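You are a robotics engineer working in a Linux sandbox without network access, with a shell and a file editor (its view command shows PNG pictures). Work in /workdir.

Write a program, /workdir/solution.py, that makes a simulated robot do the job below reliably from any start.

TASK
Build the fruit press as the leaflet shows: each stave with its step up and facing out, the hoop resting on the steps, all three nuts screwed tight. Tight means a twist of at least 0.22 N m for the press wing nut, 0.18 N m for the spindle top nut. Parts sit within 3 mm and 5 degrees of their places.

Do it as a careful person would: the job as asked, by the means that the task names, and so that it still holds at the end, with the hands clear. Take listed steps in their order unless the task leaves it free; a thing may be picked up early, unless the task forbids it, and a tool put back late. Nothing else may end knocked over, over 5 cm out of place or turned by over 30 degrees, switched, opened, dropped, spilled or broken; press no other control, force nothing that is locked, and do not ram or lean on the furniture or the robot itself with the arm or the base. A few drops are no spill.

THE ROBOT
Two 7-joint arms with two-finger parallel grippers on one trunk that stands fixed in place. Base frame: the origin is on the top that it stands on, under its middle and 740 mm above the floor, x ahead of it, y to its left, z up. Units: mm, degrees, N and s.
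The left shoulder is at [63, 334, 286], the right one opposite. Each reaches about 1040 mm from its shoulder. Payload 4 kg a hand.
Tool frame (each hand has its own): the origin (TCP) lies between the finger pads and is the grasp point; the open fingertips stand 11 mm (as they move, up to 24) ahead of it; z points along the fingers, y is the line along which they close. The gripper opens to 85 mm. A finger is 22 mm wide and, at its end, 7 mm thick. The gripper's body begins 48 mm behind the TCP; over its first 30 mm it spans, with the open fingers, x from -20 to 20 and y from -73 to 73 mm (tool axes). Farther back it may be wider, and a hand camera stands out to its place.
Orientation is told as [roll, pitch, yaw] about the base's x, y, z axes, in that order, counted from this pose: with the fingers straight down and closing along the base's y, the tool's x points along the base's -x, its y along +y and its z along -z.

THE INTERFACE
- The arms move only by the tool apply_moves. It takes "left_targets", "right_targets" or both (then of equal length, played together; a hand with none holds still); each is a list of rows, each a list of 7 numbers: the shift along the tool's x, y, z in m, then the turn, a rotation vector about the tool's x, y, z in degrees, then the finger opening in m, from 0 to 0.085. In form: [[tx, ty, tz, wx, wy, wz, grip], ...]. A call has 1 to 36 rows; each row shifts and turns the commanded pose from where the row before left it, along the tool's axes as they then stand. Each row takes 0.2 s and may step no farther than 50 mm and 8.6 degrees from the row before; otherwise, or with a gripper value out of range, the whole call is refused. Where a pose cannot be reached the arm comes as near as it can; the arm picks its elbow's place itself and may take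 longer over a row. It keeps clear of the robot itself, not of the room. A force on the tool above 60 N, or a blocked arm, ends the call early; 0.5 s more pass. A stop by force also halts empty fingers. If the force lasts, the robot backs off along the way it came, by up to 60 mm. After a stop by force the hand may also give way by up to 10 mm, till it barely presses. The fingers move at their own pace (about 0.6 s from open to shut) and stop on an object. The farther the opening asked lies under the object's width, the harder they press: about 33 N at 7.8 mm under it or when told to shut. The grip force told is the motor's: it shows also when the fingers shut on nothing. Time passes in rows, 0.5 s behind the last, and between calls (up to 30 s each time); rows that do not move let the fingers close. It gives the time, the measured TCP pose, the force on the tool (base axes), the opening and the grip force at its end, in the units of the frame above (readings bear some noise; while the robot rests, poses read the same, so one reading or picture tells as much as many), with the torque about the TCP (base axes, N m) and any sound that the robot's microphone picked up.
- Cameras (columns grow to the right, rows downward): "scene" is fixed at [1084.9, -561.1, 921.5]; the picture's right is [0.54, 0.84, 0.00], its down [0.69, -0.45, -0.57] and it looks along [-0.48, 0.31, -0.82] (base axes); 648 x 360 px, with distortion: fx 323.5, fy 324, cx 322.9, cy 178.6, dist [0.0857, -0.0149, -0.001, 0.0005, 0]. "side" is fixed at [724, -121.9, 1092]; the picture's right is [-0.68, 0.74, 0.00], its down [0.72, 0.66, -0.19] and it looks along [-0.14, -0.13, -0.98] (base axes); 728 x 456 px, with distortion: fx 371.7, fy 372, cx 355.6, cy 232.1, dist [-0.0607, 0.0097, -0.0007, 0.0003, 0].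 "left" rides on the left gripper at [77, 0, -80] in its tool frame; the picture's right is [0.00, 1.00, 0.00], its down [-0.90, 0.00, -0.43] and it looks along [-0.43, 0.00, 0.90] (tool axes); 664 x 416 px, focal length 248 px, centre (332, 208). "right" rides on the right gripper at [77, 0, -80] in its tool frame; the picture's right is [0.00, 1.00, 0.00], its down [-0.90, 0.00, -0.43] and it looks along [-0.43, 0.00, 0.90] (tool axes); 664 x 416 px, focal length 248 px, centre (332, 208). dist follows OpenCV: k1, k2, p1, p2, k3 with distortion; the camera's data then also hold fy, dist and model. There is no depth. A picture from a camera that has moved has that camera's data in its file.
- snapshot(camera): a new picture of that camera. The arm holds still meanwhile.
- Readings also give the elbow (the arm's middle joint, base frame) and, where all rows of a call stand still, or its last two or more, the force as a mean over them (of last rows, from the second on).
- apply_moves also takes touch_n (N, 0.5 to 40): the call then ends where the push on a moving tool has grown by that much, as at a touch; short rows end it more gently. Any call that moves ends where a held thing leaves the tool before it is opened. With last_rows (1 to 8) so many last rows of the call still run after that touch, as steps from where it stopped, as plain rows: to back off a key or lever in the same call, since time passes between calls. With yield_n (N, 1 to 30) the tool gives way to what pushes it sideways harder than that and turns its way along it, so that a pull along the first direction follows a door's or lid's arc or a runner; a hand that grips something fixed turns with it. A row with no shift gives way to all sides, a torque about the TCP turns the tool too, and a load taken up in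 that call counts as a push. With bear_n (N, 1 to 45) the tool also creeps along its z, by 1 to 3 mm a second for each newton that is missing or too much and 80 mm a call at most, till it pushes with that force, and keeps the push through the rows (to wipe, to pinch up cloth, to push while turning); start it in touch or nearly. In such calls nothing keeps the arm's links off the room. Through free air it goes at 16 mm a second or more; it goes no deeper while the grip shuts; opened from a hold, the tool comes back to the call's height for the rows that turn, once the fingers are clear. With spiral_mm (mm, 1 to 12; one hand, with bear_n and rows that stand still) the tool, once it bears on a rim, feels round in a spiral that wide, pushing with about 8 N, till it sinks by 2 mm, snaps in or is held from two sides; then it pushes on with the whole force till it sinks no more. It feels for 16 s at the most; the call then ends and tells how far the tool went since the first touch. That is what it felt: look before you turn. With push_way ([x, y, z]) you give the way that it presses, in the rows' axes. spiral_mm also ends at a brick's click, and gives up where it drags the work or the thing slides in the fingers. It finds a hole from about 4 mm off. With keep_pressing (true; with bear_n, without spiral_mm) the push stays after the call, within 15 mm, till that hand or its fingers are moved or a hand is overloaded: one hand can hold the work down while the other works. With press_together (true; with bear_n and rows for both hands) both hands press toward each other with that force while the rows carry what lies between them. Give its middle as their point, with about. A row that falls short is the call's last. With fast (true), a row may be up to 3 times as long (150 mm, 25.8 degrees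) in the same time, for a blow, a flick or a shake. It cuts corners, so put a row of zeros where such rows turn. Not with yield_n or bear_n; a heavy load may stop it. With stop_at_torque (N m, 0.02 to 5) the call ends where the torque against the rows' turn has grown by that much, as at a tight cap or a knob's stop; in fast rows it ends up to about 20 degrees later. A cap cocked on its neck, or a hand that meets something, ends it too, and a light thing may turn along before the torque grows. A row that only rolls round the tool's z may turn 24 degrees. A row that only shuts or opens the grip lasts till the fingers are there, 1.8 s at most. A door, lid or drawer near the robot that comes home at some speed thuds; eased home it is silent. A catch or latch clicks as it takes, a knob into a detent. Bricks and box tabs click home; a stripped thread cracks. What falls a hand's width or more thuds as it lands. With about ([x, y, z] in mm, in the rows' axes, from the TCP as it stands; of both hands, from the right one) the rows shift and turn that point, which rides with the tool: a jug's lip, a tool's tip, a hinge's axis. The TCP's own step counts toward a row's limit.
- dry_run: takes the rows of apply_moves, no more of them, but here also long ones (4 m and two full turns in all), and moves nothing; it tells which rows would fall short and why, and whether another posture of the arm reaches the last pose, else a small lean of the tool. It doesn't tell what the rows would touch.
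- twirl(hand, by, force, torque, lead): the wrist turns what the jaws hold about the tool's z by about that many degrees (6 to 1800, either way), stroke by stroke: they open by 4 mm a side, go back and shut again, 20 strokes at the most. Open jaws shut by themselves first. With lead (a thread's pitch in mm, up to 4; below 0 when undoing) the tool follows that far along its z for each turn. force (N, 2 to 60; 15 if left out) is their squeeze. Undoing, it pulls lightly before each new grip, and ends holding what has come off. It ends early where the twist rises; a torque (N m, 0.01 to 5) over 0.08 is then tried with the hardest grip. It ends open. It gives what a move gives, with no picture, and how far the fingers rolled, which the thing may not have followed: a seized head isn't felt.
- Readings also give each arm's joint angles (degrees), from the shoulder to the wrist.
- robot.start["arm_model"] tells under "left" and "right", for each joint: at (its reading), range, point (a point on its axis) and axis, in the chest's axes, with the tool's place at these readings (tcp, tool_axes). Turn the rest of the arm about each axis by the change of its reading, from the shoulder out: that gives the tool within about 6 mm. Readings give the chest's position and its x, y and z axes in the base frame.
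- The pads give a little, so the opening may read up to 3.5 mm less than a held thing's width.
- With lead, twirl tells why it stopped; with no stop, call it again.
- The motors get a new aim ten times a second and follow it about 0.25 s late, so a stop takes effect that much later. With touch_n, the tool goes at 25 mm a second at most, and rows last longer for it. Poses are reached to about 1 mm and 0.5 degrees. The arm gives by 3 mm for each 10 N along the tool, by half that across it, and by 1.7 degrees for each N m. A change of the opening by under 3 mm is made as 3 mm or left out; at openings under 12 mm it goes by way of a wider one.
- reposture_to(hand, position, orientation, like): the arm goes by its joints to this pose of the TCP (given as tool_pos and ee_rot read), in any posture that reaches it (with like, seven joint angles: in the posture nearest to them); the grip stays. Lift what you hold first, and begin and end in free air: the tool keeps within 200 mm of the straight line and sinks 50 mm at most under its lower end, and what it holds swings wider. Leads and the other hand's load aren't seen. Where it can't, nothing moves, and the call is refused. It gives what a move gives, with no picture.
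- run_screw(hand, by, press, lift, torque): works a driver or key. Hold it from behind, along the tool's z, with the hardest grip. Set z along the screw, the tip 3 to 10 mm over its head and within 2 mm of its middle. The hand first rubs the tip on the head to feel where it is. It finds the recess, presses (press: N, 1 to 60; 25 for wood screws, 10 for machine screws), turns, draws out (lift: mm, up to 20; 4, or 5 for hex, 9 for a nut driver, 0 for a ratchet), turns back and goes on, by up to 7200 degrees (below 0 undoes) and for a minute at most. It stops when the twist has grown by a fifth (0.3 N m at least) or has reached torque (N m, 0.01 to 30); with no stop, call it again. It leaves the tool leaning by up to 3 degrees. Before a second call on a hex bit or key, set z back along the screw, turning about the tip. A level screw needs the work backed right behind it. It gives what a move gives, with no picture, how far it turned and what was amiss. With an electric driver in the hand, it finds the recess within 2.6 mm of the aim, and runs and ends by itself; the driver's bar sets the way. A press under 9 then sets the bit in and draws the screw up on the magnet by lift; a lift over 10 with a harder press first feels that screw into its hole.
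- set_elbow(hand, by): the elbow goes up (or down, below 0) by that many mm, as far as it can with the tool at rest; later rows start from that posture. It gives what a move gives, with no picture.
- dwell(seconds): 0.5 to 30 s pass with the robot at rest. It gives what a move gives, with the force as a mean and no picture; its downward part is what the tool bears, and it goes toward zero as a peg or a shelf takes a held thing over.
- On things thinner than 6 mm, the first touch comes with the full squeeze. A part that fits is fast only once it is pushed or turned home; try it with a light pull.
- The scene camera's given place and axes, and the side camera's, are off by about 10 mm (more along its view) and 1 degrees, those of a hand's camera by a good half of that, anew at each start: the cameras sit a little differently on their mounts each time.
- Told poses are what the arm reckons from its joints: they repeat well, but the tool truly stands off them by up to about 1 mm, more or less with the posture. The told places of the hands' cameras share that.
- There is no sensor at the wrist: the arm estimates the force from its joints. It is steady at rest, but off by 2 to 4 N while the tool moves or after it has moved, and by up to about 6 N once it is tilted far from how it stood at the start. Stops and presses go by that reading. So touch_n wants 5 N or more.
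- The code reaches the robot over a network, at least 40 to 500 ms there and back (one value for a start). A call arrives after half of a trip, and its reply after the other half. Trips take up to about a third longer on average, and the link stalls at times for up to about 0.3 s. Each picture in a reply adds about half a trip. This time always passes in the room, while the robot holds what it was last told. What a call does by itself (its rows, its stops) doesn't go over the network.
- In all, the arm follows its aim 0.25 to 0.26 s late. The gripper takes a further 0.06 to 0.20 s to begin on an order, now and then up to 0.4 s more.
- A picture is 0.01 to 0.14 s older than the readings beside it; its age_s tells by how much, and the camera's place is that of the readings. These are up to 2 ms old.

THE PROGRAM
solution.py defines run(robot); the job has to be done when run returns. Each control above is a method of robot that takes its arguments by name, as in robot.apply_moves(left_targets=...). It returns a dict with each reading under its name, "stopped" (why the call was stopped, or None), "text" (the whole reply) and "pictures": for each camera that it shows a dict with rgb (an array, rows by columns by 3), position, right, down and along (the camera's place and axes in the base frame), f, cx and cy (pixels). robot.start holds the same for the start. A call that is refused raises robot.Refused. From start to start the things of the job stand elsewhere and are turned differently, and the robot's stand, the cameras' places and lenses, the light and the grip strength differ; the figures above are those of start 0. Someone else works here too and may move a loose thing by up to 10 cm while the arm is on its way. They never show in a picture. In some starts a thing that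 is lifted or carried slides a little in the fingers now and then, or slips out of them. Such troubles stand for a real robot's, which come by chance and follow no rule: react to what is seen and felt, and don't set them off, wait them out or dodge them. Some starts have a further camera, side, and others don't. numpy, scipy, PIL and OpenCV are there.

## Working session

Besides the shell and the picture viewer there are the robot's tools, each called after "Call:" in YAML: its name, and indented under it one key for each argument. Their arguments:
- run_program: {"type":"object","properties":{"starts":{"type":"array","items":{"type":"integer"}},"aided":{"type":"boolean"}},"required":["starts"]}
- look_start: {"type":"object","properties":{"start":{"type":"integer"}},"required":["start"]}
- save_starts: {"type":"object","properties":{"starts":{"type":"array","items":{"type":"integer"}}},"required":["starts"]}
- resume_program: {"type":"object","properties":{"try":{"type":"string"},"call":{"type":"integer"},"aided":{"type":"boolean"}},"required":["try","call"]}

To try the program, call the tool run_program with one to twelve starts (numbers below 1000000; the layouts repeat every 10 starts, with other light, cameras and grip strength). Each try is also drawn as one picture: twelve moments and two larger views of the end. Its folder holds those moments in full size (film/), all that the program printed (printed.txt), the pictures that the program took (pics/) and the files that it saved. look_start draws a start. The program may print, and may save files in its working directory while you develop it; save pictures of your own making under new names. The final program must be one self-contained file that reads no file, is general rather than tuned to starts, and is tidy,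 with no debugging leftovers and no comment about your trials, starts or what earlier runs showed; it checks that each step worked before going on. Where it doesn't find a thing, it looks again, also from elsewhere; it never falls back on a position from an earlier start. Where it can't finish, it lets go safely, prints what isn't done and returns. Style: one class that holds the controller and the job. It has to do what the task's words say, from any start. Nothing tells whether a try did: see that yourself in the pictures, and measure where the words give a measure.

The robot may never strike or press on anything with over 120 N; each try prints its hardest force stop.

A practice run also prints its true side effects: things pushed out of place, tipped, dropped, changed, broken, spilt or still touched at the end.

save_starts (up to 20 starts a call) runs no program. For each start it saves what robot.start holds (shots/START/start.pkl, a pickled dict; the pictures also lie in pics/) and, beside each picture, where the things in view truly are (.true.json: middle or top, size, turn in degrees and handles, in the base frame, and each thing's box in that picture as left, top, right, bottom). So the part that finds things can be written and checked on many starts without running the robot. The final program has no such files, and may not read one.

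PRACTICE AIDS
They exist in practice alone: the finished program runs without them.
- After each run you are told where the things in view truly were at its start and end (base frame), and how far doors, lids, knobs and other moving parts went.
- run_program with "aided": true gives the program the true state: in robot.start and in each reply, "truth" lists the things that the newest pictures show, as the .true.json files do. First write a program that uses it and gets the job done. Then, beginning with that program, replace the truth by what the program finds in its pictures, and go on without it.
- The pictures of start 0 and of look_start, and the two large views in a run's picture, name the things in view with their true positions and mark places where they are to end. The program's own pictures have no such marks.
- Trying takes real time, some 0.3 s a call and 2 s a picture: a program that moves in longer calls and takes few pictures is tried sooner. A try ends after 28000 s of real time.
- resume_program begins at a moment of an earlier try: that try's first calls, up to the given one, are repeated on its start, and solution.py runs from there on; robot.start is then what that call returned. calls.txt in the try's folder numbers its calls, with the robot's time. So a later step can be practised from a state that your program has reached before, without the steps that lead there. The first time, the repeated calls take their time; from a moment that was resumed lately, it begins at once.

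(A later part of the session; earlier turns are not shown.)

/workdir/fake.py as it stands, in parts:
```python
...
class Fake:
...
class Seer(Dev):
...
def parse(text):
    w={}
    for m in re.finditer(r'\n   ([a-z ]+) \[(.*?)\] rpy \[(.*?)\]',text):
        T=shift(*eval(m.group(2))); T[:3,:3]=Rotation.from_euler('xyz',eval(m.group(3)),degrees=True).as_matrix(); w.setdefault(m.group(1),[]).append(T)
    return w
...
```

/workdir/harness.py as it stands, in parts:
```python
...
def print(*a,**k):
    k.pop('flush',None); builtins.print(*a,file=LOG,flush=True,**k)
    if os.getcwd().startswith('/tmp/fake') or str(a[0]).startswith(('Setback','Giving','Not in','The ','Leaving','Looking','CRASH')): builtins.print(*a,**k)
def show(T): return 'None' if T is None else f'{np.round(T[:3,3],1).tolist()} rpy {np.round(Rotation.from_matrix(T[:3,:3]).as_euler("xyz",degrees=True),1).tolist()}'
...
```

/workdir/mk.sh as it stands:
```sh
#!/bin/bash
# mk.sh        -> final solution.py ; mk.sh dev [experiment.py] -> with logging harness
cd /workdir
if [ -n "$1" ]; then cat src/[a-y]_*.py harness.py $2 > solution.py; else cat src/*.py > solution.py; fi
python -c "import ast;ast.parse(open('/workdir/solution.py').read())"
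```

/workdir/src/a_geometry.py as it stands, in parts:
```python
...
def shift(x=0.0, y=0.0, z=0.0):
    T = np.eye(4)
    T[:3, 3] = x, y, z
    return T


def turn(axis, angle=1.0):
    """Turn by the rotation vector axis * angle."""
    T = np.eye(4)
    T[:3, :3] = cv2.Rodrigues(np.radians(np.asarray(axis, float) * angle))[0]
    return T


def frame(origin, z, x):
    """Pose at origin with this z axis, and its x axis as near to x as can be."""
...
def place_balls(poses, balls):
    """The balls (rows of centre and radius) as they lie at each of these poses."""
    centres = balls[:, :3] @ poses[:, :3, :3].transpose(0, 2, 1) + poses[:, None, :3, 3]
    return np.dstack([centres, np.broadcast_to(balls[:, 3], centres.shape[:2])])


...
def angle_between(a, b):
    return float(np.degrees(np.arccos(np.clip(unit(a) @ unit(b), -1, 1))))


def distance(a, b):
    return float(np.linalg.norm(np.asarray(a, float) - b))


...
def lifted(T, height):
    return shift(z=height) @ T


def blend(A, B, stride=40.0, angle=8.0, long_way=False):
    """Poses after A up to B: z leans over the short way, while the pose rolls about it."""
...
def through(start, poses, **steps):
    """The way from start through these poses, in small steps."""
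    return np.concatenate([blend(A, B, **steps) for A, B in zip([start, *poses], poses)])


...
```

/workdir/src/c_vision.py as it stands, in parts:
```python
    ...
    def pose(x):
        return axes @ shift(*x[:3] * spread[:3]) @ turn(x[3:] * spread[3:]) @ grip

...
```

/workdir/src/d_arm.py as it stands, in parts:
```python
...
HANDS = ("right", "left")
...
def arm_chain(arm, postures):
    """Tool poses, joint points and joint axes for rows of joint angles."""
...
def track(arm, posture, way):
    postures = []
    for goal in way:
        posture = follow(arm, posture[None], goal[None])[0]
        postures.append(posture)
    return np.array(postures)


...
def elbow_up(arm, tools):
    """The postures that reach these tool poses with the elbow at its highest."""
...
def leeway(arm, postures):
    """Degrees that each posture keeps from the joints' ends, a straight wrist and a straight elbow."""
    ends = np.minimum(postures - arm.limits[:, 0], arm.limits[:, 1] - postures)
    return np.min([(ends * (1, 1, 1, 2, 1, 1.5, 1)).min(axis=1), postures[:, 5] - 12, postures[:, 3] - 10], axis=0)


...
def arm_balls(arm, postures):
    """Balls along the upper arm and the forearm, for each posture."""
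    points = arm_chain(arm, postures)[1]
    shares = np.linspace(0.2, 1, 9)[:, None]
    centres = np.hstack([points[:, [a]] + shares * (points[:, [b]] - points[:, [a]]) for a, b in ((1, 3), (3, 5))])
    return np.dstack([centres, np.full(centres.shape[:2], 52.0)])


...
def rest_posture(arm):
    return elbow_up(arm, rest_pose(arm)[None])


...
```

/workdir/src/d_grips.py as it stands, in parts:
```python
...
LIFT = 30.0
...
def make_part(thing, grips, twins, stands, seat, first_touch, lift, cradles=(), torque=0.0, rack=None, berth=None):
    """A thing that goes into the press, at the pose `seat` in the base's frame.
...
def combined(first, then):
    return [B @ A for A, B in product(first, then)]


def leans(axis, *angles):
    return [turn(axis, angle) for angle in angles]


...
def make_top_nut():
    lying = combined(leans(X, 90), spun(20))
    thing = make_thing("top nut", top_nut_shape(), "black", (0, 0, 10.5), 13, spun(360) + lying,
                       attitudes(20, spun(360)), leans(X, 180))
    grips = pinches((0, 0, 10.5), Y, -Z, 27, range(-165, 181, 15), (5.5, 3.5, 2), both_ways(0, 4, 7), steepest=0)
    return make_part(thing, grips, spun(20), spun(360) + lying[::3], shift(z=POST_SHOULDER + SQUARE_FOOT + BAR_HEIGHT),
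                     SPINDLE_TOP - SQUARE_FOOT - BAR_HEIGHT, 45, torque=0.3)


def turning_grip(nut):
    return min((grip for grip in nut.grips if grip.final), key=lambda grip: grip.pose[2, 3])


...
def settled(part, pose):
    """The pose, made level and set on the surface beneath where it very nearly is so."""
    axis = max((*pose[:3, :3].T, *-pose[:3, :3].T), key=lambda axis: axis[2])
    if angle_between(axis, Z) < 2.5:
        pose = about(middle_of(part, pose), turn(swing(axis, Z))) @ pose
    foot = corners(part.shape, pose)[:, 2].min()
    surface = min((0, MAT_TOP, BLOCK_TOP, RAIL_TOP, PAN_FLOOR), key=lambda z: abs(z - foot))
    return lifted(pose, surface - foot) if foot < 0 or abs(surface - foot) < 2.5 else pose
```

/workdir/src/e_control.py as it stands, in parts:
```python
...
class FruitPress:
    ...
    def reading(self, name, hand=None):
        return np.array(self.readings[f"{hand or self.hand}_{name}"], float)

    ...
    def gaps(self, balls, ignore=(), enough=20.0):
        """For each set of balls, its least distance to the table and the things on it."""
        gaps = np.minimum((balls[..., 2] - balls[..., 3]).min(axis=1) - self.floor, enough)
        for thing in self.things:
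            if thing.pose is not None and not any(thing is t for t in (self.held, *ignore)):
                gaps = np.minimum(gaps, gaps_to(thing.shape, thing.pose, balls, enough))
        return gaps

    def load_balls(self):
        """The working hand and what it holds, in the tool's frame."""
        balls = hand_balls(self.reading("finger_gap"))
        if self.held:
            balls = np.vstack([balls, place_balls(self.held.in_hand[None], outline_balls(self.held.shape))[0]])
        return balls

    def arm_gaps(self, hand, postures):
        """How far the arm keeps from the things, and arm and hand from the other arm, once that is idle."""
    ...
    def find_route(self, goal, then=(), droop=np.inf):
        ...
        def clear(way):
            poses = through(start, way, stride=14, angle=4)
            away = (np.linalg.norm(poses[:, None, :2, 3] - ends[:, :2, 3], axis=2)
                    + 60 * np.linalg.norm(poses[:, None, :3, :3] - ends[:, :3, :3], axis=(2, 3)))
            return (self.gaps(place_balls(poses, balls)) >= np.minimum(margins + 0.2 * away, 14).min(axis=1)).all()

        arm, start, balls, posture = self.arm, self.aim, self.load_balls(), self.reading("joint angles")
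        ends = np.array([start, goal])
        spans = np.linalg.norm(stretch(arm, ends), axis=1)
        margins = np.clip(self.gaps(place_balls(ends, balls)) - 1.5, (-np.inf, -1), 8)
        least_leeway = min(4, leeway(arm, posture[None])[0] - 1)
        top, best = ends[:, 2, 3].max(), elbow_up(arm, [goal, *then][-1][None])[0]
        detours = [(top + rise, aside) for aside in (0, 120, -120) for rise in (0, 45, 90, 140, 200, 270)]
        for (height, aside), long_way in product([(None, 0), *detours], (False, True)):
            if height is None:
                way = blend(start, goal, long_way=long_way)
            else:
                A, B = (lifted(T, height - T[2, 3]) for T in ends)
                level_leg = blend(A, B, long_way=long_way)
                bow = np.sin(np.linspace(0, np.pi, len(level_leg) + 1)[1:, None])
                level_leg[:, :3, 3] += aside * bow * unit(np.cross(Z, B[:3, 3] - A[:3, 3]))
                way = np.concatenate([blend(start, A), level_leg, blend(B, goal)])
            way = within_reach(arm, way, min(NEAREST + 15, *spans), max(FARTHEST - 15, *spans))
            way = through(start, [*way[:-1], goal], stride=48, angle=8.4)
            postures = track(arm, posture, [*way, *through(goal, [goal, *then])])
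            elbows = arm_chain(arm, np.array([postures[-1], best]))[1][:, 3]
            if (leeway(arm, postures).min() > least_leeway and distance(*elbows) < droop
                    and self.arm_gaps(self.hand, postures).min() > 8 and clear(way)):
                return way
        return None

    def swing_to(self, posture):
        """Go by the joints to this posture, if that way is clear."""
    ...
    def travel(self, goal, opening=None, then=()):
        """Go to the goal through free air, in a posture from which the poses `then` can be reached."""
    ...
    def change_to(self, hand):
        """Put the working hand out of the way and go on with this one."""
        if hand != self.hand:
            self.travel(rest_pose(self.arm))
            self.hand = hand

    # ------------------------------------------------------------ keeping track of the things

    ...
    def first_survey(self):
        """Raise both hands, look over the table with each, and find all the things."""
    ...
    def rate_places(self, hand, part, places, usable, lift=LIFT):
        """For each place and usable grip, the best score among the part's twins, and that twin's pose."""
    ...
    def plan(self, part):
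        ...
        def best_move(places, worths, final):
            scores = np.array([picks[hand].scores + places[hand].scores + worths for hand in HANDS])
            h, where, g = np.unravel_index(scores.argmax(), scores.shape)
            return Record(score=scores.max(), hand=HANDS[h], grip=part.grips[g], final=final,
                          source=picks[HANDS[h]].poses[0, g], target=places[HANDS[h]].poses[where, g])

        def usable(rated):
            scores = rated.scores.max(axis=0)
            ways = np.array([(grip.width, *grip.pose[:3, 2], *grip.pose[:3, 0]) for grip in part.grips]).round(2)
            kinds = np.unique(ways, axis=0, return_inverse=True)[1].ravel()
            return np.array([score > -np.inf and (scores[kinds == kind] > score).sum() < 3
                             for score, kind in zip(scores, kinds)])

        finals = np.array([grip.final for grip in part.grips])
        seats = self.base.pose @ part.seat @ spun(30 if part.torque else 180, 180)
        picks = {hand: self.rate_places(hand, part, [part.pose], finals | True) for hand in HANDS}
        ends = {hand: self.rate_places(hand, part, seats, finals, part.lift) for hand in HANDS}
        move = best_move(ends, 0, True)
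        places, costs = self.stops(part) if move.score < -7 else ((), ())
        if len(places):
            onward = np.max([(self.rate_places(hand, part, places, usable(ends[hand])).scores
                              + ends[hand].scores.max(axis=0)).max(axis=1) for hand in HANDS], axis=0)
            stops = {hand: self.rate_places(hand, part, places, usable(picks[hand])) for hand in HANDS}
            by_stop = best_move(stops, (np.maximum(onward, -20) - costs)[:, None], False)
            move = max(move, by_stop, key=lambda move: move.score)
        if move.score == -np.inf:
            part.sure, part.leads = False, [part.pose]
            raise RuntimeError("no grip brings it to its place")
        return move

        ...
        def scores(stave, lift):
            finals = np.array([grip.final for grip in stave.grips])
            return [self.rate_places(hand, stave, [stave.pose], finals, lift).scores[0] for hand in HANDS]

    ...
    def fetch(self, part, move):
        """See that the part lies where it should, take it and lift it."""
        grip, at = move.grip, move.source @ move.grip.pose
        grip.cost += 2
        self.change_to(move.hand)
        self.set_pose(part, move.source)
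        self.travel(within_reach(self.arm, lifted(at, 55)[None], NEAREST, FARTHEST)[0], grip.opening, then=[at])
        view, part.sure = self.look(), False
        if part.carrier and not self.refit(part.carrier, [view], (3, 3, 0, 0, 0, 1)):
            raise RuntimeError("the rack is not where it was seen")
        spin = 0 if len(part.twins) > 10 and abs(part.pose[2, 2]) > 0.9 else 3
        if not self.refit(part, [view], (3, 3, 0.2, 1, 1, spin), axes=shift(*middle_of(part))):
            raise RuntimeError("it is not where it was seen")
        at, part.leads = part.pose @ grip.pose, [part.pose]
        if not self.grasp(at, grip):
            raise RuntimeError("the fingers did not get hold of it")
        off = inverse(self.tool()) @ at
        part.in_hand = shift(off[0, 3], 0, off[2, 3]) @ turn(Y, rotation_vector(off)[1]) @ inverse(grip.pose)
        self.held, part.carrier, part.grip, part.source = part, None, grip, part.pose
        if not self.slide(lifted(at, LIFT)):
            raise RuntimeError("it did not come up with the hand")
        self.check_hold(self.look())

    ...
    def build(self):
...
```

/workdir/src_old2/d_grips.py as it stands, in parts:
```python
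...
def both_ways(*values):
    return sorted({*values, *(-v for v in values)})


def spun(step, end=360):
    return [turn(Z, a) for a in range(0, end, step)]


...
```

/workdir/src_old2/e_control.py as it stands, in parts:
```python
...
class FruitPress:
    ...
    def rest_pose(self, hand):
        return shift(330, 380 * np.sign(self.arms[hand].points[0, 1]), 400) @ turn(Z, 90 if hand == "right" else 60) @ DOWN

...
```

```bash
cd /workdir && export OMP_NUM_THREADS=1 && cat worlds/9.txt | head -14; sed -n 93,106p /tmp/f2.txt | cut -c1-200; cat > /tmp/d1.py <<'E'
import sys; sys.path.insert(0,'/workdir')
from fake import *
n=9; d=Seer(Fake(n)); d.world=parse(open(f'/workdir/worlds/{n}.txt').read()); d.first_survey()
nut=d.parts[-1]; print(show(nut.pose))
for hand in HANDS:
    picks=d.rate_places(hand,nut,[nut.pose],np.ones(len(nut.grips),bool))
    spots=d.spots(nut); print(hand,spots)
    for sp in spots:
        st=d.rate_places(hand,nut,[shift(*sp)],np.ones(len(nut.grips),bool))
        for g,a,b in zip(nut.grips,picks.scores[0],st.scores[0]):
            tilt=angle_between(g.pose[:3,2],-Z)
            if 25<tilt<65 and (a>-99 or b>-99) and g.pose[0,2]>0 and sp is not None and hand=='left' and (sp==spots[0]).all(): print(round(tilt),g.pose[:3,3],round(a,1),round(b,1))
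E
python /tmp/d1.py | grep -v '^#'
```

```text
WORLD 
   base [367.0, 130.0, 0.0] rpy [0.0, 0.0, 44.0] 
   rack [199.3, -118.2, 0.0] rpy [0.0, 0.0, 45.5] 
   mat [613.4, 286.0, 0.0] rpy [0.0, 0.0, 45.0] 
   leaflet [467.8, 402.6, 0.0] rpy [0.0, 0.0, 43.2] 
   ring [553.6, 330.9, 8.0] rpy [0.0, -0.0, 44.8] 
   hoop [617.2, 182.7, 8.0] rpy [-0.0, -0.0, 0.0] 
   plunger [747.4, 366.5, 2.3] rpy [1.1, -3.2, -0.0] 
   beam [123.0, -43.2, 53.6] rpy [0.0, 0.0, 45.5] 
   wing nut [212.0, -186.1, 17.3] rpy [92.9, -1.0, 61.0] 
   wing nut [354.5, -117.2, 8.0] rpy [-0.0, 0.0, 45.9] 
   bar [296.9, -216.1, 8.7] rpy [2.5, 0.3, 56.3] 
   top nut [742.4, 192.3, 13.1] rpy [86.9, -0.1, 35.1]
time 55.705307960510254
PLAN stave left final True score -1.1 w12 grip [-0.7, 0.0, 82.4] rpy [0.0, -16.0, 0.0] tilt 16->16 to [519.2, -169.8, 30.0] rpy [0.0, 0.0, -113.2] 1.2s
#76 t112.9 r change_to.travel 1 at [ 569.2 -139.6  165.7] [  0.1 -16.   -5.3] F [0. 0. 0.] Tz 0.0 gap 24.0 0.0 J [-141  -32 -154   95  -11   41  164]
#77 t114.2 r change_to.travel 3 at [ 569.4 -139.7  249.9] [  0.1 -16.   -5.3] F [0. 0. 0.] Tz 0.0 gap 24.0 0.0 J [-140  -27 -152   87   -8   54  162]
#78 t120.3 r change_to.travel 27 at [ 387.9 -565.   399.5] [ -0.   -0.1 145. ] F [0. 0. 0.] Tz 0.0 gap 24.0 0.0 J [-171  -27  -99   74  -27  100   30]
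#79 t121.2 l set_fingers.set_fingers 1 at [386.6 564.5 400.1] [   0.1    0.  -144.9] F [0. 0. 0.] Tz 0.0 gap 24.0 0.0 J [  9  18  64  77 -16  95  18]
#80 t127.3 l fetch.travel 27 at [ 209.1 -172.3  145.6] [ -0.  -16.1   2.1] F [0. 0. 0.] Tz 0.0 gap 24.0 0.0 J [81 37 -3 88 22 56 82]
#81 snap v025
#82 t128.8 l grasp.grasp 4 10 at [ 209.2 -172.3   90.6] [ -0.  -16.1   2.1] F [0. 0. 0.] Tz 0.0 gap 24.0 0.0 J [81 41 -2 91 24 48 79]
#83 t129.7 l set_fingers.set_fingers 1 at [ 209.2 -172.3   90.6] [ -0.  -16.1   2.1] F [0. 0. 0.] Tz 0.0 gap 12.0 33.0 J [81 41 -2 91 24 48 79]
#84 t130.8 l advance.fetch 2 at [ 209.2 -172.3  120.6] [ -0.  -16.1   2.1] F [0. 0. 0.] Tz 0.0 gap 12.0 33.0 J [81 39 -3 90 23 52 81]
#85 snap v026
#86 t131.7 l fit_in.travel 1 at [ 209.1 -172.3  150.2] [ -0.  -16.1   2.1] F [0. 0. 0.] Tz 0.0 gap 12.0 33.0 J [80 36 -4 88 22 56 82]
Setback with the stave: found no clear way for the hand.
#87 t132.8 l recover.rise 2 at [ 209.1 -172.2  180.2] [ -0.  -16.1   2.1] F [0. 0. 0.] Tz 0.0 gap 12.0 33.0 J [80 34 -4 85 21 61 84]
[742.4, 192.3, 13.1] rpy [86.9, -0.1, 35.1]
right [[127. 170.   0.]
 [467. -30.   0.]]
left [[127. 170.   0.]
 [467. -30.   0.]]
60 [-14.    0.   23.2] -inf -5.6
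60 [-12.5   0.   25.8] -inf -4.6
60 [-15.7   0.   24.2] -inf -5.7
60 [-14.2   0.   26.8] -inf -5.1
60 [-17.    0.   24.9] -inf -5.9
60 [-15.5   0.   27.5] -inf -5.7
45 [-8.1  0.  28.5] -inf -3.8
45 [-10.2   0.   26.4] -inf -4.5
45 [-9.5  0.  29.9] -inf -4.0
45 [-11.6   0.   27.8] -inf -4.3
45 [-10.6   0.   31. ] -inf -4.5
45 [-12.7   0.   28.9] -inf -4.3
45 [-15.5   0.   26. ] -inf -5.3
30 [-3.2  0.  30. ] -inf -2.6
30 [-5.8  0.  28.5] -inf -3.1
30 [-4.2  0.  31.7] -inf -2.8
30 [-6.8  0.  30.2] -inf -2.8
30 [-10.2   0.   28.2] -inf -3.3
30 [-4.9  0.  33. ] -inf -3.4
30 [-7.5  0.  31.5] -inf -2.9
30 [-11.    0.   29.5] -inf -3.0
```

```bash
cd /workdir && export OMP_NUM_THREADS=1 && cat > /tmp/d1.py <<'E'
import sys; sys.path.insert(0,'/workdir')
from fake import *
n=9; d=Seer(Fake(n)); d.world=parse(open(f'/workdir/worlds/{n}.txt').read()); d.first_survey()
nut=d.parts[-1]
for yaw in (60,0,120,180,240,300):
  nut.pose=shift(467,-30,13.4)@turn(Z,yaw)@turn(Y,80)@turn(X,90)
  for hand in HANDS:
    picks=d.rate_places(hand,nut,[nut.pose],np.ones(len(nut.grips),bool))
    st=d.rate_places(hand,nut,[shift(*s) for s in d.spots(nut)],np.ones(len(nut.grips),bool))
    tl=np.array([round(angle_between(g.pose[:3,2],-Z)) for g in nut.grips])
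    print(yaw,hand,[(t,round(picks.scores[0][tl==t].max(),1),round(st.scores[:,tl==t].max(),1),round((picks.scores+st.scores)[:,tl==t].max(),1)) for t in (30,45,60)])
E
python /tmp/d1.py | grep -v '^#' | sed 's/np.float64//g'
cat > /tmp/d2.py <<'E'
import sys; sys.path.insert(0,'/workdir')
from fake import *
import fake
class D(Seer):
    def find_route(self,goal,then=(),droop=np.inf):
        r=super().find_route(goal,then,droop)
        if r is None and self.hand=='left' and self.held:
            arm, start, balls, posture = self.arm, self.aim, self.load_balls(), self.reading("joint angles")
            print('FAIL',show(start),show(goal),droop,posture.round())
            for rise in (0,45,140):
              for lw in (False,True):
                top=max(start[2,3],goal[2,3])+rise; A,B=(lifted(T,top-T[2,3]) for T in (start,goal))
                way=np.concatenate([blend(start,A),blend(A,B,long_way=lw),blend(B,goal)])
                q=track(arm,posture,[*way,*through(goal,[goal,*then])]); best=elbow_up(arm,[goal,*then][-1][None])[0]
                el=arm_chain(arm,np.array([q[-1],best]))[1][:,3]
                print('  ',rise,lw,'lee',leeway(arm,q).min().round(),'el',round(distance(*el)),'arm',self.arm_gaps(self.hand,q).min().round(),self.gaps(arm_balls(arm,q)[:,2:],enough=30).min().round(),'hand',self.gaps(place_balls(way,balls)).round())
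            self.k=getattr(self,'k',0)+1
            if self.k>3: sys.exit()
        return r
n=2; d=D(Fake(n)); d.world=parse(open(f'/workdir/worlds/{n}.txt').read()); d.build()
E
python /tmp/d2.py | grep -A7 FAIL | cut -c1-220
```

```text
60 right [(30, (-1.8), (0.1), (-inf)), (45, (-0.6), (-0.3), (-inf)), (60, (-0.2), (-0.5), (-inf))]
60 left [(30, (-inf), (-2.4), (-inf)), (45, (-inf), (-2.8), (-inf)), (60, (-3.5), (-2.9), (-inf))]
0 right [(30, (-1.7), (0.1), (-inf)), (45, (-0.6), (-0.3), (-inf)), (60, (-0.2), (-0.5), (-inf))]
0 left [(30, (-inf), (-2.4), (-inf)), (45, (-4.0), (-2.8), (-inf)), (60, (-2.7), (-2.9), (-inf))]
120 right [(30, (-inf), (0.1), (-inf)), (45, (-inf), (-0.3), (-inf)), (60, (-0.2), (-0.5), (-inf))]
120 left [(30, (-3.9), (-2.4), (-inf)), (45, (-3.1), (-2.8), (-inf)), (60, (-2.7), (-2.9), (-inf))]
180 right [(30, (-inf), (0.1), (-inf)), (45, (-2.1), (-0.3), (-inf)), (60, (-0.2), (-0.5), (-inf))]
180 left [(30, (-inf), (-2.4), (-inf)), (45, (-3.1), (-2.8), (-inf)), (60, (-2.7), (-2.9), (-inf))]
240 right [(30, (-inf), (0.1), (-inf)), (45, (-inf), (-0.3), (-inf)), (60, (-0.2), (-0.5), (-inf))]
240 left [(30, (-inf), (-2.4), (-inf)), (45, (-inf), (-2.8), (-inf)), (60, (-inf), (-2.9), (-inf))]
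300 right [(30, (-inf), (0.1), (-inf)), (45, (-inf), (-0.3), (-inf)), (60, (-inf), (-0.5), (-inf))]
300 left [(30, (-inf), (-2.4), (-inf)), (45, (-3.1), (-2.8), (-inf)), (60, (-2.7), (-2.9), (-inf))]
FAIL [208.6, -171.7, 120.4] rpy [-180.0, 16.0, -178.0] [519.3, -169.7, 222.6] rpy [180.0, 16.1, 66.8] 120 [81. 39. -3. 90. 23. 52. 81.]
   0 False lee -65.0 el 95 arm 6.0 30.0 hand [20. 20. 20. 20. 20. 20. 20. 20. 20. 20. 20. 20. 20. 20.  9. -5. -2. 14. 14.]
   0 True lee 32.0 el 82 arm 6.0 30.0 hand [20. 20. 20. 20. 20. 20. 20. 20. 20. 20. 20. 20. 20. 20. 20. 20. 20. 20. 20. 20. 20. 20. 20. 20. 18. 10.  0. -8. -7. -5. -7. -3.  1.  4. 14. 14.]
   45 False lee -67.0 el 87 arm 6.0 30.0 hand [20. 20. 20. 20. 20. 20. 20. 20. 20. 20. 20. 20. 20. 20. 20. 18. -1.  2. 20. 17. 14.]
   45 True lee 24.0 el 79 arm 5.0 30.0 hand [20. 20. 20. 20. 20. 20. 20. 20. 20. 20. 20. 20. 20. 20. 20. 20. 20. 20. 20. 20. 20. 20. 20. 20. 20. 20. 13.  4. -4. -3. -1. -3.  1.  6. 13. 20. 17. 14.]
   140 False lee -111.0 el 314 arm 2.0 30.0 hand [20. 20. 20. 20. 20. 20. 20. 20. 20. 20. 20. 20. 20. 20. 20. 20. 20. 20. 20. 20. 20. 20. 20. 20. 20. 14.]
   140 True lee -15.0 el 68 arm -9.0 30.0 hand [20. 20. 20. 20. 20. 20. 20. 20. 20. 20. 20. 20. 20. 20. 20. 20. 20. 20. 20. 20. 20. 20. 20. 20. 20. 20. 20. 20. 20. 20. 20. 20. 20. 20. 20. 20. 20. 20. 20. 20. 20. 20. 14.]
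#86 t131.7 l fit_in.travel 1 at [ 209.1 -172.3  150.2] [ -0.  -16.1   2.1] F [0. 0. 0.] Tz 0.0 gap 12.0 33.0 J [80 36 -4 88 22 56 82]
FAIL [208.6, -171.7, 150.0] rpy [-180.0, 16.0, -178.0] [519.3, -169.7, 222.6] rpy [180.0, 16.1, 66.8] 170 [80. 36. -4. 88. 22. 56. 82.]
   0 False lee -65.0 el 95 arm 6.0 30.0 hand [20. 20. 20. 20. 20. 20. 20. 20. 20. 20. 20. 20. 20.  9. -5. -2. 14. 14.]
   0 True lee 32.0 el 82 arm 6.0 30.0 hand [20. 20. 20. 20. 20. 20. 20. 20. 20. 20. 20. 20. 20. 20. 20. 20. 20. 20. 20. 20. 20. 20. 20. 18. 10.  0. -8. -7. -5. -7. -3.  1.  4. 14. 14.]
   45 False lee -67.0 el 87 arm 6.0 30.0 hand [20. 20. 20. 20. 20. 20. 20. 20. 20. 20. 20. 20. 20. 20. 18. -1.  2. 20. 17. 14.]
   45 True lee 24.0 el 79 arm 5.0 30.0 hand [20. 20. 20. 20. 20. 20. 20. 20. 20. 20. 20. 20. 20. 20. 20. 20. 20. 20. 20. 20. 20. 20. 20. 20. 20. 13.  4. -4. -3. -1. -3.  1.  6. 13. 20. 17. 14.]
   140 False lee -111.0 el 314 arm 2.0 30.0 hand [20. 20. 20. 20. 20. 20. 20. 20. 20. 20. 20. 20. 20. 20. 20. 20. 20. 20. 20. 20. 20. 20. 20. 20. 14.]
   140 True lee -15.0 el 68 arm -9.0 30.0 hand [20. 20. 20. 20. 20. 20. 20. 20. 20. 20. 20. 20. 20. 20. 20. 20. 20. 20. 20. 20. 20. 20. 20. 20. 20. 20. 20. 20. 20. 20. 20. 20. 20. 20. 20. 20. 20. 20. 20. 20. 20. 14.]
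FAIL [208.6, -171.7, 150.0] rpy [-180.0, 16.0, -178.0] [208.6, -171.7, 250.0] rpy [-180.0, 16.0, -178.0] inf [80. 36. -4. 88. 22. 56. 82.]
   0 False lee 49.0 el 11 arm 6.0 30.0 hand [20. 20. 20. 20. 20.]
   0 True lee -51.0 el 235 arm -71.0 -71.0 hand [20. 20. 20. 20. 20. 20. 20. 20. 20. 20. 20. 20. 20. 20. 20. 20. 20. 20. 20. 20. 20. 20. 20. 20. 20. 20. 20. 20. 20. 20. 20. 20. 20. 20. 20. 20. 20. 20. 20. 20. 20. 20. 20.
 20.]
   45 False lee 50.0 el 11 arm 6.0 30.0 hand [20. 20. 20. 20. 20. 20. 20.]
   45 True lee -55.0 el 218 arm -68.0 -68.0 hand [20. 20. 20. 20. 20. 20. 20. 20. 20. 20. 20. 20. 20. 20. 20. 20. 20. 20. 20. 20. 20. 20. 20. 20. 20. 20. 20. 20. 20. 20. 20. 20. 20. 20. 20. 20. 20. 20. 20. 20. 20. 20. 20
 20. 20. 20.]
   140 False lee 34.0 el 11 arm 1.0 30.0 hand [20. 20. 20. 20. 20. 20. 20. 20. 20. 20. 20. 20.]
--
FAIL [208.6, -171.7, 150.0] rpy [-180.0, 16.0, -178.0] [519.3, -169.7, 222.6] rpy [180.0, 16.1, 66.8] 270 [80. 36. -4. 88. 22. 56. 82.]
   0 False lee -65.0 el 95 arm 6.0 30.0 hand [20. 20. 20. 20. 20. 20. 20. 20. 20. 20. 20. 20. 20.  9. -5. -2. 14. 14.]
   0 True lee 32.0 el 82 arm 6.0 30.0 hand [20. 20. 20. 20. 20. 20. 20. 20. 20. 20. 20. 20. 20. 20. 20. 20. 20. 20. 20. 20. 20. 20. 20. 18. 10.  0. -8. -7. -5. -7. -3.  1.  4. 14. 14.]
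   45 False lee -67.0 el 87 arm 6.0 30.0 hand [20. 20. 20. 20. 20. 20. 20. 20. 20. 20. 20. 20. 20. 20. 18. -1.  2. 20. 17. 14.]
   45 True lee 24.0 el 79 arm 5.0 30.0 hand [20. 20. 20. 20. 20. 20. 20. 20. 20. 20. 20. 20. 20. 20. 20. 20. 20. 20. 20. 20. 20. 20. 20. 20. 20. 13.  4. -4. -3. -1. -3.  1.  6. 13. 20. 17. 14.]
   140 False lee -111.0 el 314 arm 2.0 30.0 hand [20. 20. 20. 20. 20. 20. 20. 20. 20. 20. 20. 20. 20. 20. 20. 20. 20. 20. 20. 20. 20. 20. 20. 20. 14.]
   140 True lee -15.0 el 68 arm -9.0 30.0 hand [20. 20. 20. 20. 20. 20. 20. 20. 20. 20. 20. 20. 20. 20. 20. 20. 20. 20. 20. 20. 20. 20. 20. 20. 20. 20. 20. 20. 20. 20. 20. 20. 20. 20. 20. 20. 20. 20. 20. 20. 20. 14.]
```

```bash
cd /workdir && export OMP_NUM_THREADS=1 && python - <<'E'
p='src/e_control.py'; s=open(p).read()
s=s.replace('''        least_leeway = min(4, leeway(arm, posture[None])[0] - 1)
''','''        least_leeway = min(4, leeway(arm, posture[None])[0] - 1)
        least_gap = min(8, self.arm_gaps(self.hand, posture[None])[0] - 6)
''')
s=s.replace("self.arm_gaps(self.hand, postures).min() > 8 and clear(way)","self.arm_gaps(self.hand, postures).min() > least_gap and clear(way)")
s=s.replace('''            self.travel(rest_pose(self.arm))
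            self.hand = hand
''','''            self.travel(rest_pose(self.arm))
            self.swing_to(rest_posture(self.arm)[0])
            self.hand = hand
''')
old=s[s.index('        finals = np.array([grip.final for grip in part.grips])\n        seats ='):s.index('        if move.score == -np.inf:')]
new='''        def rate(places, usable, lift=LIFT):
            return {hand: self.rate_places(hand, part, places, usable[hand], lift) for hand in HANDS}

        finals = dict.fromkeys(HANDS, np.array([grip.final for grip in part.grips]))
        anyhow = dict.fromkeys(HANDS, np.ones(len(part.grips), bool))
        picks = rate([part.pose], anyhow)
        goals = rate(self.base.pose @ part.seat @ spun(30 if part.torque else 180, 180), finals, part.lift)
        move, worths = best_move(goals, 0, True), 0
        places, costs = self.stops(part) if move.score < -7 else ((), ())
        if len(places):
            stops = rate(places, usable(picks, 0))
            for _ in range(3):
                onward = rate(places, usable(goals, worths))
                worths = np.max([(onward[hand].scores + (goals[hand].scores + worths).max(axis=0)).max(axis=1)
                                 for hand in HANDS], axis=0)[:, None] - costs[:, None]
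                move = max(move, best_move(stops, worths, False), key=lambda move: move.score)
                best = np.argsort(-worths[:, 0])[:8]
                if move.score > -np.inf:
                    break
                goals, worths = rate(places[best], anyhow), worths[best]
'''
s=s.replace(old,new)
old=s[s.index('        def usable(rated):'):s.index('        def rate(places, usable, lift=LIFT):')]
new='''        def usable(rated, worths):
            """For each hand, the best three grips of each kind."""
            scores = {hand: (rated[hand].scores + worths).max(axis=0) for hand in HANDS}
            return {hand: np.array([score > -np.inf and (scores[hand][kinds == kind] > score).sum() < 3
                                    for score, kind in zip(scores[hand], kinds)]) for hand in HANDS}

'''
s=s.replace(old,new)
s=s.replace('''        finals = dict.fromkeys(HANDS, np.array([grip.final for grip in part.grips]))
''','''        ways = np.array([(grip.width, *grip.pose[:3, 2], *grip.pose[:3, 0]) for grip in part.grips]).round(2)
        kinds = np.unique(ways, axis=0, return_inverse=True)[1].ravel()
        finals = dict.fromkeys(HANDS, np.array([grip.final for grip in part.grips]))
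''')
open(p,'w').write(s)
p='src/d_grips.py'; s=open(p).read()
s=s.replace("range(-165, 181, 15), (5.5, 3.5, 2), both_ways(0, 4, 7), steepest=0)","range(-165, 181, 15), (5.5, 3, 0.5), both_ways(0, 3, 7), steepest=0)")
s=s.replace("return make_part(thing, grips, spun(20), spun(360) + lying[::3], shift(","return make_part(thing, grips, spun(30), spun(360) + combined(leans(X, 15, 90), spun(60)),\n                     shift(")
s=s.replace('''    """The pose, made level and set on the surface beneath where it very nearly is so."""
''','''    """The pose, made level and set on the surface beneath where it very nearly is so."""
    if is_round(part) and abs(pose[2, 2]) < 0.9:
        pose = frame(pose[:3, 3], pose[:3, 2], np.cross(Z, pose[:3, 2]))
''')
s=s.replace('''def turning_grip(nut):''','''def is_round(part):
    return len(part.twins) > 10


def turning_grip(nut):''')
open(p,'w').write(s)
p='src/e_control.py'; s=open(p).read()
s=s.replace("spin = 0 if len(part.twins) > 10 and","spin = 0 if is_round(part) and")
open(p,'w').write(s)
E
grep -n "top nut" -A6 src/d_grips.py | head -12; ./mk.sh dev && (timeout 500 python fake.py 2 > /tmp/f2.txt 2>&1 &  timeout 500 python fake.py 9 > /tmp/f9.txt 2>&1; wait); grep -n -E "PLAN|Setback|Leaving|==== [^s]|Look|Error|!!|Giving|The " /tmp/f2.txt /tmp/f9.txt | cut -c1-190 | grep -v "f9.*stave"
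```

```text
133:    thing = make_thing("top nut", top_nut_shape(), "black", (0, 0, 10.5), 13, spun(360) + lying,
134-                       attitudes(20, spun(360)), leans(X, 180))
135-    grips = pinches((0, 0, 10.5), Y, -Z, 27, range(-165, 181, 15), (5.5, 3, 0.5), both_ways(0, 3, 7), steepest=0)
136-    return make_part(thing, grips, spun(30), spun(360) + combined(leans(X, 15, 90), spun(60)),
137-                     shift(z=POST_SHOULDER + SQUARE_FOOT + BAR_HEIGHT),
138-                     SPINDLE_TOP - SQUARE_FOOT - BAR_HEIGHT, 45, torque=0.3)
139-
/tmp/f2.txt:23:==== ring: call 22, t41.5, real 2 s, cpu 3 s, 154 MB
/tmp/f2.txt:29:PLAN ring right final True score -3.2 w22 grip [-17.3, 49.0, 32.2] rpy [0.0, -18.0, -153.0] tilt 18->18 to [565.2, -189.5, 30.0] rpy [0.0, 0.0, -5.2] 2.9s
/tmp/f2.txt:50:PLAN stave right final True score 0.3 w12 grip [5.6, 0.0, 88.9] rpy [0.0, -32.0, 180.0] tilt 32->32 to [614.0, -178.4, 30.0] rpy [0.0, 0.0, 102.8] 0.8s
/tmp/f2.txt:73:PLAN stave right final True score 1.7 w12 grip [0.7, 0.0, 82.4] rpy [0.0, -16.0, 180.0] tilt 16->16 to [569.7, -139.7, 30.0] rpy [0.0, 0.0, 174.8] 1.2s
/tmp/f2.txt:94:PLAN stave left final True score -1.1 w12 grip [-0.7, 0.0, 82.4] rpy [0.0, -16.0, 0.0] tilt 16->16 to [519.2, -169.8, 30.0] rpy [0.0, 0.0, -113.2] 1.1s
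/tmp/f2.txt:121:PLAN stave right final True score -3.2 w12 grip [0.0, 0.0, 90.5] rpy [0.0, 0.0, 180.0] tilt 0->0 to [598.1, -151.9, 30.0] rpy [0.0, 0.0, 138.8] 0.8s
/tmp/f2.txt:143:PLAN stave right final True score 1.4 w12 grip [0.0, 0.0, 90.5] rpy [0.0, 0.0, 0.0] tilt 0->0 to [539.6, -146.6, 30.0] rpy [0.0, 0.0, -149.2] 0.6s
/tmp/f2.txt:150:   !! leeway [-133.8  -41.1  -97.6   45.8  -47.3  117.6   45.8]
/tmp/f2.txt:151:   !! leeway [-137.1  -42.7  -97.8   41.4  -50.5  119.3   36.6]
/tmp/f2.txt:165:PLAN stave right final True score 2.1 w12 grip [4.3, 0.0, 81.9] rpy [0.0, -8.0, 180.0] tilt 8->8 to [516.4, -200.6, 30.0] rpy [0.0, 0.0, -77.2] 0.9s
/tmp/f2.txt:190:PLAN stave right final True score 2.1 w12 grip [0.7, 0.0, 82.4] rpy [0.0, -16.0, 180.0] tilt 16->16 to [560.7, -239.3, 30.0] rpy [0.0, 0.0, -5.2] 1.0s
/tmp/f2.txt:210:PLAN stave right final True score 1.5 w12 grip [-4.3, 0.0, 81.9] rpy [0.0, -8.0, 0.0] tilt 8->8 to [611.2, -209.2, 30.0] rpy [0.0, 0.0, 66.8] 0.8s
/tmp/f2.txt:231:PLAN stave right final True score 1.4 w12 grip [0.0, 0.0, 90.5] rpy [0.0, 0.0, 180.0] tilt 0->0 to [532.3, -227.1, 30.0] rpy [0.0, 0.0, -41.2] 0.7s
/tmp/f2.txt:251:PLAN stave right final True score 0.5 w12 grip [0.0, 0.0, 90.5] rpy [0.0, 0.0, 0.0] tilt 0->0 to [590.8, -232.4, 30.0] rpy [0.0, 0.0, 30.8] 0.7s
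/tmp/f2.txt:272:==== hoop: call 213, t297.7, real 38 s, cpu 37 s, 158 MB
/tmp/f2.txt:279:PLAN hoop right final True score 1.3 w4 grip [53.5, 0.0, 43.4] rpy [0.0, 0.0, 90.0] tilt 0->0 to [565.2, -189.5, 118.0] rpy [0.0, 0.0, 114.8] 2.1s
/tmp/f2.txt:299:==== plunger: call 234, t322.3, real 41 s, cpu 40 s, 158 MB
/tmp/f2.txt:306:PLAN plunger right final False score -6.4 w26 grip [6.5, 0.0, 89.7] rpy [0.0, 40.0, 0.0] tilt 40->40 to [465.2, 50.5, 0.0] rpy [0.0, 0.0, 120.0] 1.8s
/tmp/f2.txt:325:PLAN plunger right final True score 1.9 w26 grip [0.0, 0.0, 97.0] rpy [0.0, 0.0, 0.0] tilt 0->0 to [565.2, -189.5, 30.0] rpy [0.0, 0.0, -165.2] 3.1s
/tmp/f2.txt:345:==== beam: call 272, t364.3, real 48 s, cpu 47 s, 158 MB
/tmp/f2.txt:346:PLAN beam right final True score 4.5 w10 grip [0.0, 0.0, 86.0] rpy [0.0, 0.0, 0.0] tilt 0->0 to [565.2, -189.5, 170.0] rpy [0.0, 0.0, 174.8] 0.3s
/tmp/f2.txt:367:==== wing nut: call 289, t388.1, real 49 s, cpu 48 s, 158 MB
/tmp/f2.txt:374:PLAN wing nut right final False score -18.7 w42 grip [0.0, 17.4, 10.7] rpy [180.0, -50.0, 90.0] tilt 43->40 to [162.8, -173.3, 26.3] rpy [90.0, 0.0, -88.0] 34.6s
/tmp/f2.txt:393:PLAN wing nut right final False score -4.9 w42 grip [0.0, 4.6, 28.1] rpy [0.0, -20.0, -90.0] tilt 70->20 to [465.2, 50.5, 0.0] rpy [0.0, 0.0, 0.0] 7.7s
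/tmp/f2.txt:398:Setback with the wing nut: found no clear way for the hand.
/tmp/f2.txt:399:PLAN wing nut right final False score -4.9 w42 grip [0.0, -4.6, 28.1] rpy [0.0, -20.0, 90.0] tilt 70->20 to [465.2, 50.5, 0.0] rpy [0.0, 0.0, 180.0] 7.7s
/tmp/f2.txt:403:Setback with the wing nut: found no clear way for the hand.
/tmp/f2.txt:404:PLAN wing nut right final False score -5.6 w42 grip [0.0, 5.6, 30.9] rpy [0.0, -20.0, -90.0] tilt 70->20 to [465.2, 50.5, 0.0] rpy [0.0, 0.0, 0.0] 7.4s
/tmp/f2.txt:408:Setback with the wing nut: found no clear way for the hand.
/tmp/f2.txt:409:PLAN wing nut right final False score -5.6 w42 grip [0.0, -5.6, 30.9] rpy [0.0, -20.0, 90.0] tilt 70->20 to [465.2, 50.5, 0.0] rpy [0.0, 0.0, 180.0] 7.3s
/tmp/f2.txt:413:Setback with the wing nut: found no clear way for the hand.
/tmp/f2.txt:414:PLAN wing nut right final False score -6.6 w42 grip [0.0, 6.3, 32.8] rpy [0.0, -20.0, -90.0] tilt 70->20 to [465.2, 50.5, 0.0] rpy [0.0, 0.0, 0.0] 7.7s
/tmp/f2.txt:418:Setback with the wing nut: found no clear way for the hand.
/tmp/f2.txt:419:PLAN wing nut right final False score -6.6 w42 grip [0.0, -6.3, 32.8] rpy [0.0, -20.0, 90.0] tilt 70->20 to [465.2, 50.5, 0.0] rpy [0.0, 0.0, 180.0] 7.7s
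/tmp/f2.txt:423:Setback with the wing nut: found no clear way for the hand.
/tmp/f2.txt:424:PLAN wing nut right final False score -6.9 w42 grip [0.0, -9.4, 29.6] rpy [0.0, -20.0, 90.0] tilt 70->20 to [465.2, 50.5, 0.0] rpy [0.0, 0.0, 180.0] 7.4s
/tmp/f2.txt:428:Setback with the wing nut: found no clear way for the hand.
/tmp/f2.txt:429:PLAN wing nut right final False score -6.9 w42 grip [0.0, 9.4, 29.6] rpy [0.0, -20.0, -90.0] tilt 70->20 to [465.2, 50.5, 0.0] rpy [0.0, 0.0, 0.0] 7.3s
/tmp/f2.txt:433:Setback with the wing nut: found no clear way for the hand.
/tmp/f2.txt:434:PLAN wing nut right final False score -6.9 w42 grip [0.0, 8.4, 26.7] rpy [0.0, -20.0, -90.0] tilt 70->20 to [465.2, 50.5, 0.0] rpy [0.0, 0.0, 0.0] 7.4s
/tmp/f2.txt:438:Setback with the wing nut: found no clear way for the hand.
/tmp/f2.txt:439:PLAN wing nut right final False score -6.9 w42 grip [0.0, -8.4, 26.7] rpy [0.0, -20.0, 90.0] tilt 70->20 to [465.2, 50.5, 0.0] rpy [0.0, 0.0, 180.0] 7.5s
/tmp/f2.txt:443:Setback with the wing nut: found no clear way for the hand.
/tmp/f2.txt:444:PLAN wing nut right final False score -7.3 w42 grip [0.0, 6.8, 34.2] rpy [0.0, -20.0, -90.0] tilt 70->20 to [465.2, 50.5, 0.0] rpy [0.0, 0.0, 0.0] 7.3s
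/tmp/f2.txt:448:Setback with the wing nut: found no clear way for the hand.
/tmp/f2.txt:449:Giving up: the wing nut would not go in.
/tmp/f9.txt:23:==== ring: call 22, t42.5, real 3 s, cpu 3 s, 154 MB
/tmp/f9.txt:29:PLAN ring left final True score -2.8 w22 grip [39.6, 33.1, 30.9] rpy [-0.0, -10.0, -54.0] tilt 10->10 to [367.0, 130.0, 30.0] rpy [0.0, 0.0, -136.0] 6.6s
/tmp/f9.txt:256:==== hoop: call 199, t274.0, real 37 s, cpu 36 s, 155 MB
/tmp/f9.txt:263:PLAN hoop left final True score 1.3 w4 grip [53.5, 0.0, 43.4] rpy [0.0, 0.0, -90.0] tilt 0->0 to [367.0, 130.0, 118.0] rpy [0.0, 0.0, 164.0] 4.3s
/tmp/f9.txt:283:==== plunger: call 220, t300.0, real 43 s, cpu 42 s, 155 MB
/tmp/f9.txt:290:PLAN plunger left final True score 1.7 w26 grip [0.0, 0.0, 97.0] rpy [0.0, 0.0, 180.0] tilt 3->0 to [367.0, 130.0, 30.0] rpy [0.0, 0.0, -116.0] 1.8s
/tmp/f9.txt:310:==== beam: call 241, t325.0, real 46 s, cpu 44 s, 155 MB
/tmp/f9.txt:311:PLAN beam left final True score 4.7 w10 grip [0.0, 0.0, 86.0] rpy [0.0, 0.0, -90.0] tilt 0->0 to [367.0, 130.0, 170.0] rpy [0.0, 0.0, -136.0] 0.3s
/tmp/f9.txt:331:==== wing nut: call 257, t346.3, real 46 s, cpu 45 s, 155 MB
/tmp/f9.txt:338:PLAN wing nut left final False score -9.2 w42 grip [0.0, -19.6, 19.0] rpy [0.0, 80.0, -90.0] tilt 13->62 to [467.0, -30.0, 2.7] rpy [-18.0, 0.0, -30.0] 9.2s
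/tmp/f9.txt:357:PLAN wing nut left final True score 4.3 w42 grip [0.0, 0.0, 28.9] rpy [0.0, 0.0, -90.0] tilt 18->0 to [308.0, 73.0, 186.0] rpy [0.0, 0.0, -136.0] 3.4s
/tmp/f9.txt:412:==== wing nut: call 330, t510.2, real 63 s, cpu 61 s, 212 MB
/tmp/f9.txt:418:PLAN wing nut left final True score 4.7 w42 grip [0.0, 0.0, 28.9] rpy [0.0, 0.0, -90.0] tilt 0->0 to [426.0, 187.0, 186.0] rpy [0.0, 0.0, -136.0] 2.9s
/tmp/f9.txt:473:==== bar: call 385, t656.2, real 69 s, cpu 67 s, 212 MB
/tmp/f9.txt:479:PLAN bar right final False score -18.0 w27.6 grip [0.0, 17.5, 28.7] rpy [0.0, -30.0, -90.0] tilt 33->30 to [467.0, -30.0, 0.0] rpy [0.0, 0.0, 0.0] 0.9s
/tmp/f9.txt:500:PLAN bar right final True score 2.9 w27.6 grip [0.0, 0.0, 25.9] rpy [0.0, 0.0, 0.0] tilt 0->0 to [367.0, 130.0, 230.5] rpy [0.0, 0.0, -136.0] 0.4s
/tmp/f9.txt:521:==== top nut: call 425, t706.6, real 74 s, cpu 72 s, 212 MB
/tmp/f9.txt:528:PLAN top nut left final False score -29.3 w27 grip [18.5, 0.0, 10.5] rpy [180.0, -90.0, 0.0] tilt 3->0 to [467.0, -30.0, 13.4] rpy [90.0, -90.0, 0.0] 47.6s
/tmp/f9.txt:549:PLAN top nut left final False score -7.8 w27 grip [-18.2, 0.0, 21.0] rpy [0.0, 60.0, 180.0] tilt 30->45 to [467.0, -30.0, 2.1] rpy [0.0, 15.0, 30.0] 9.5s
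/tmp/f9.txt:568:PLAN top nut left final True score 4.0 w27 grip [0.0, 0.0, 29.0] rpy [0.0, 0.0, 0.0] tilt 15->0 to [367.0, 130.0, 242.5] rpy [0.0, 0.0, 44.0] 7.0s
/tmp/f9.txt:625:The press is built and its three nuts are tight.
```

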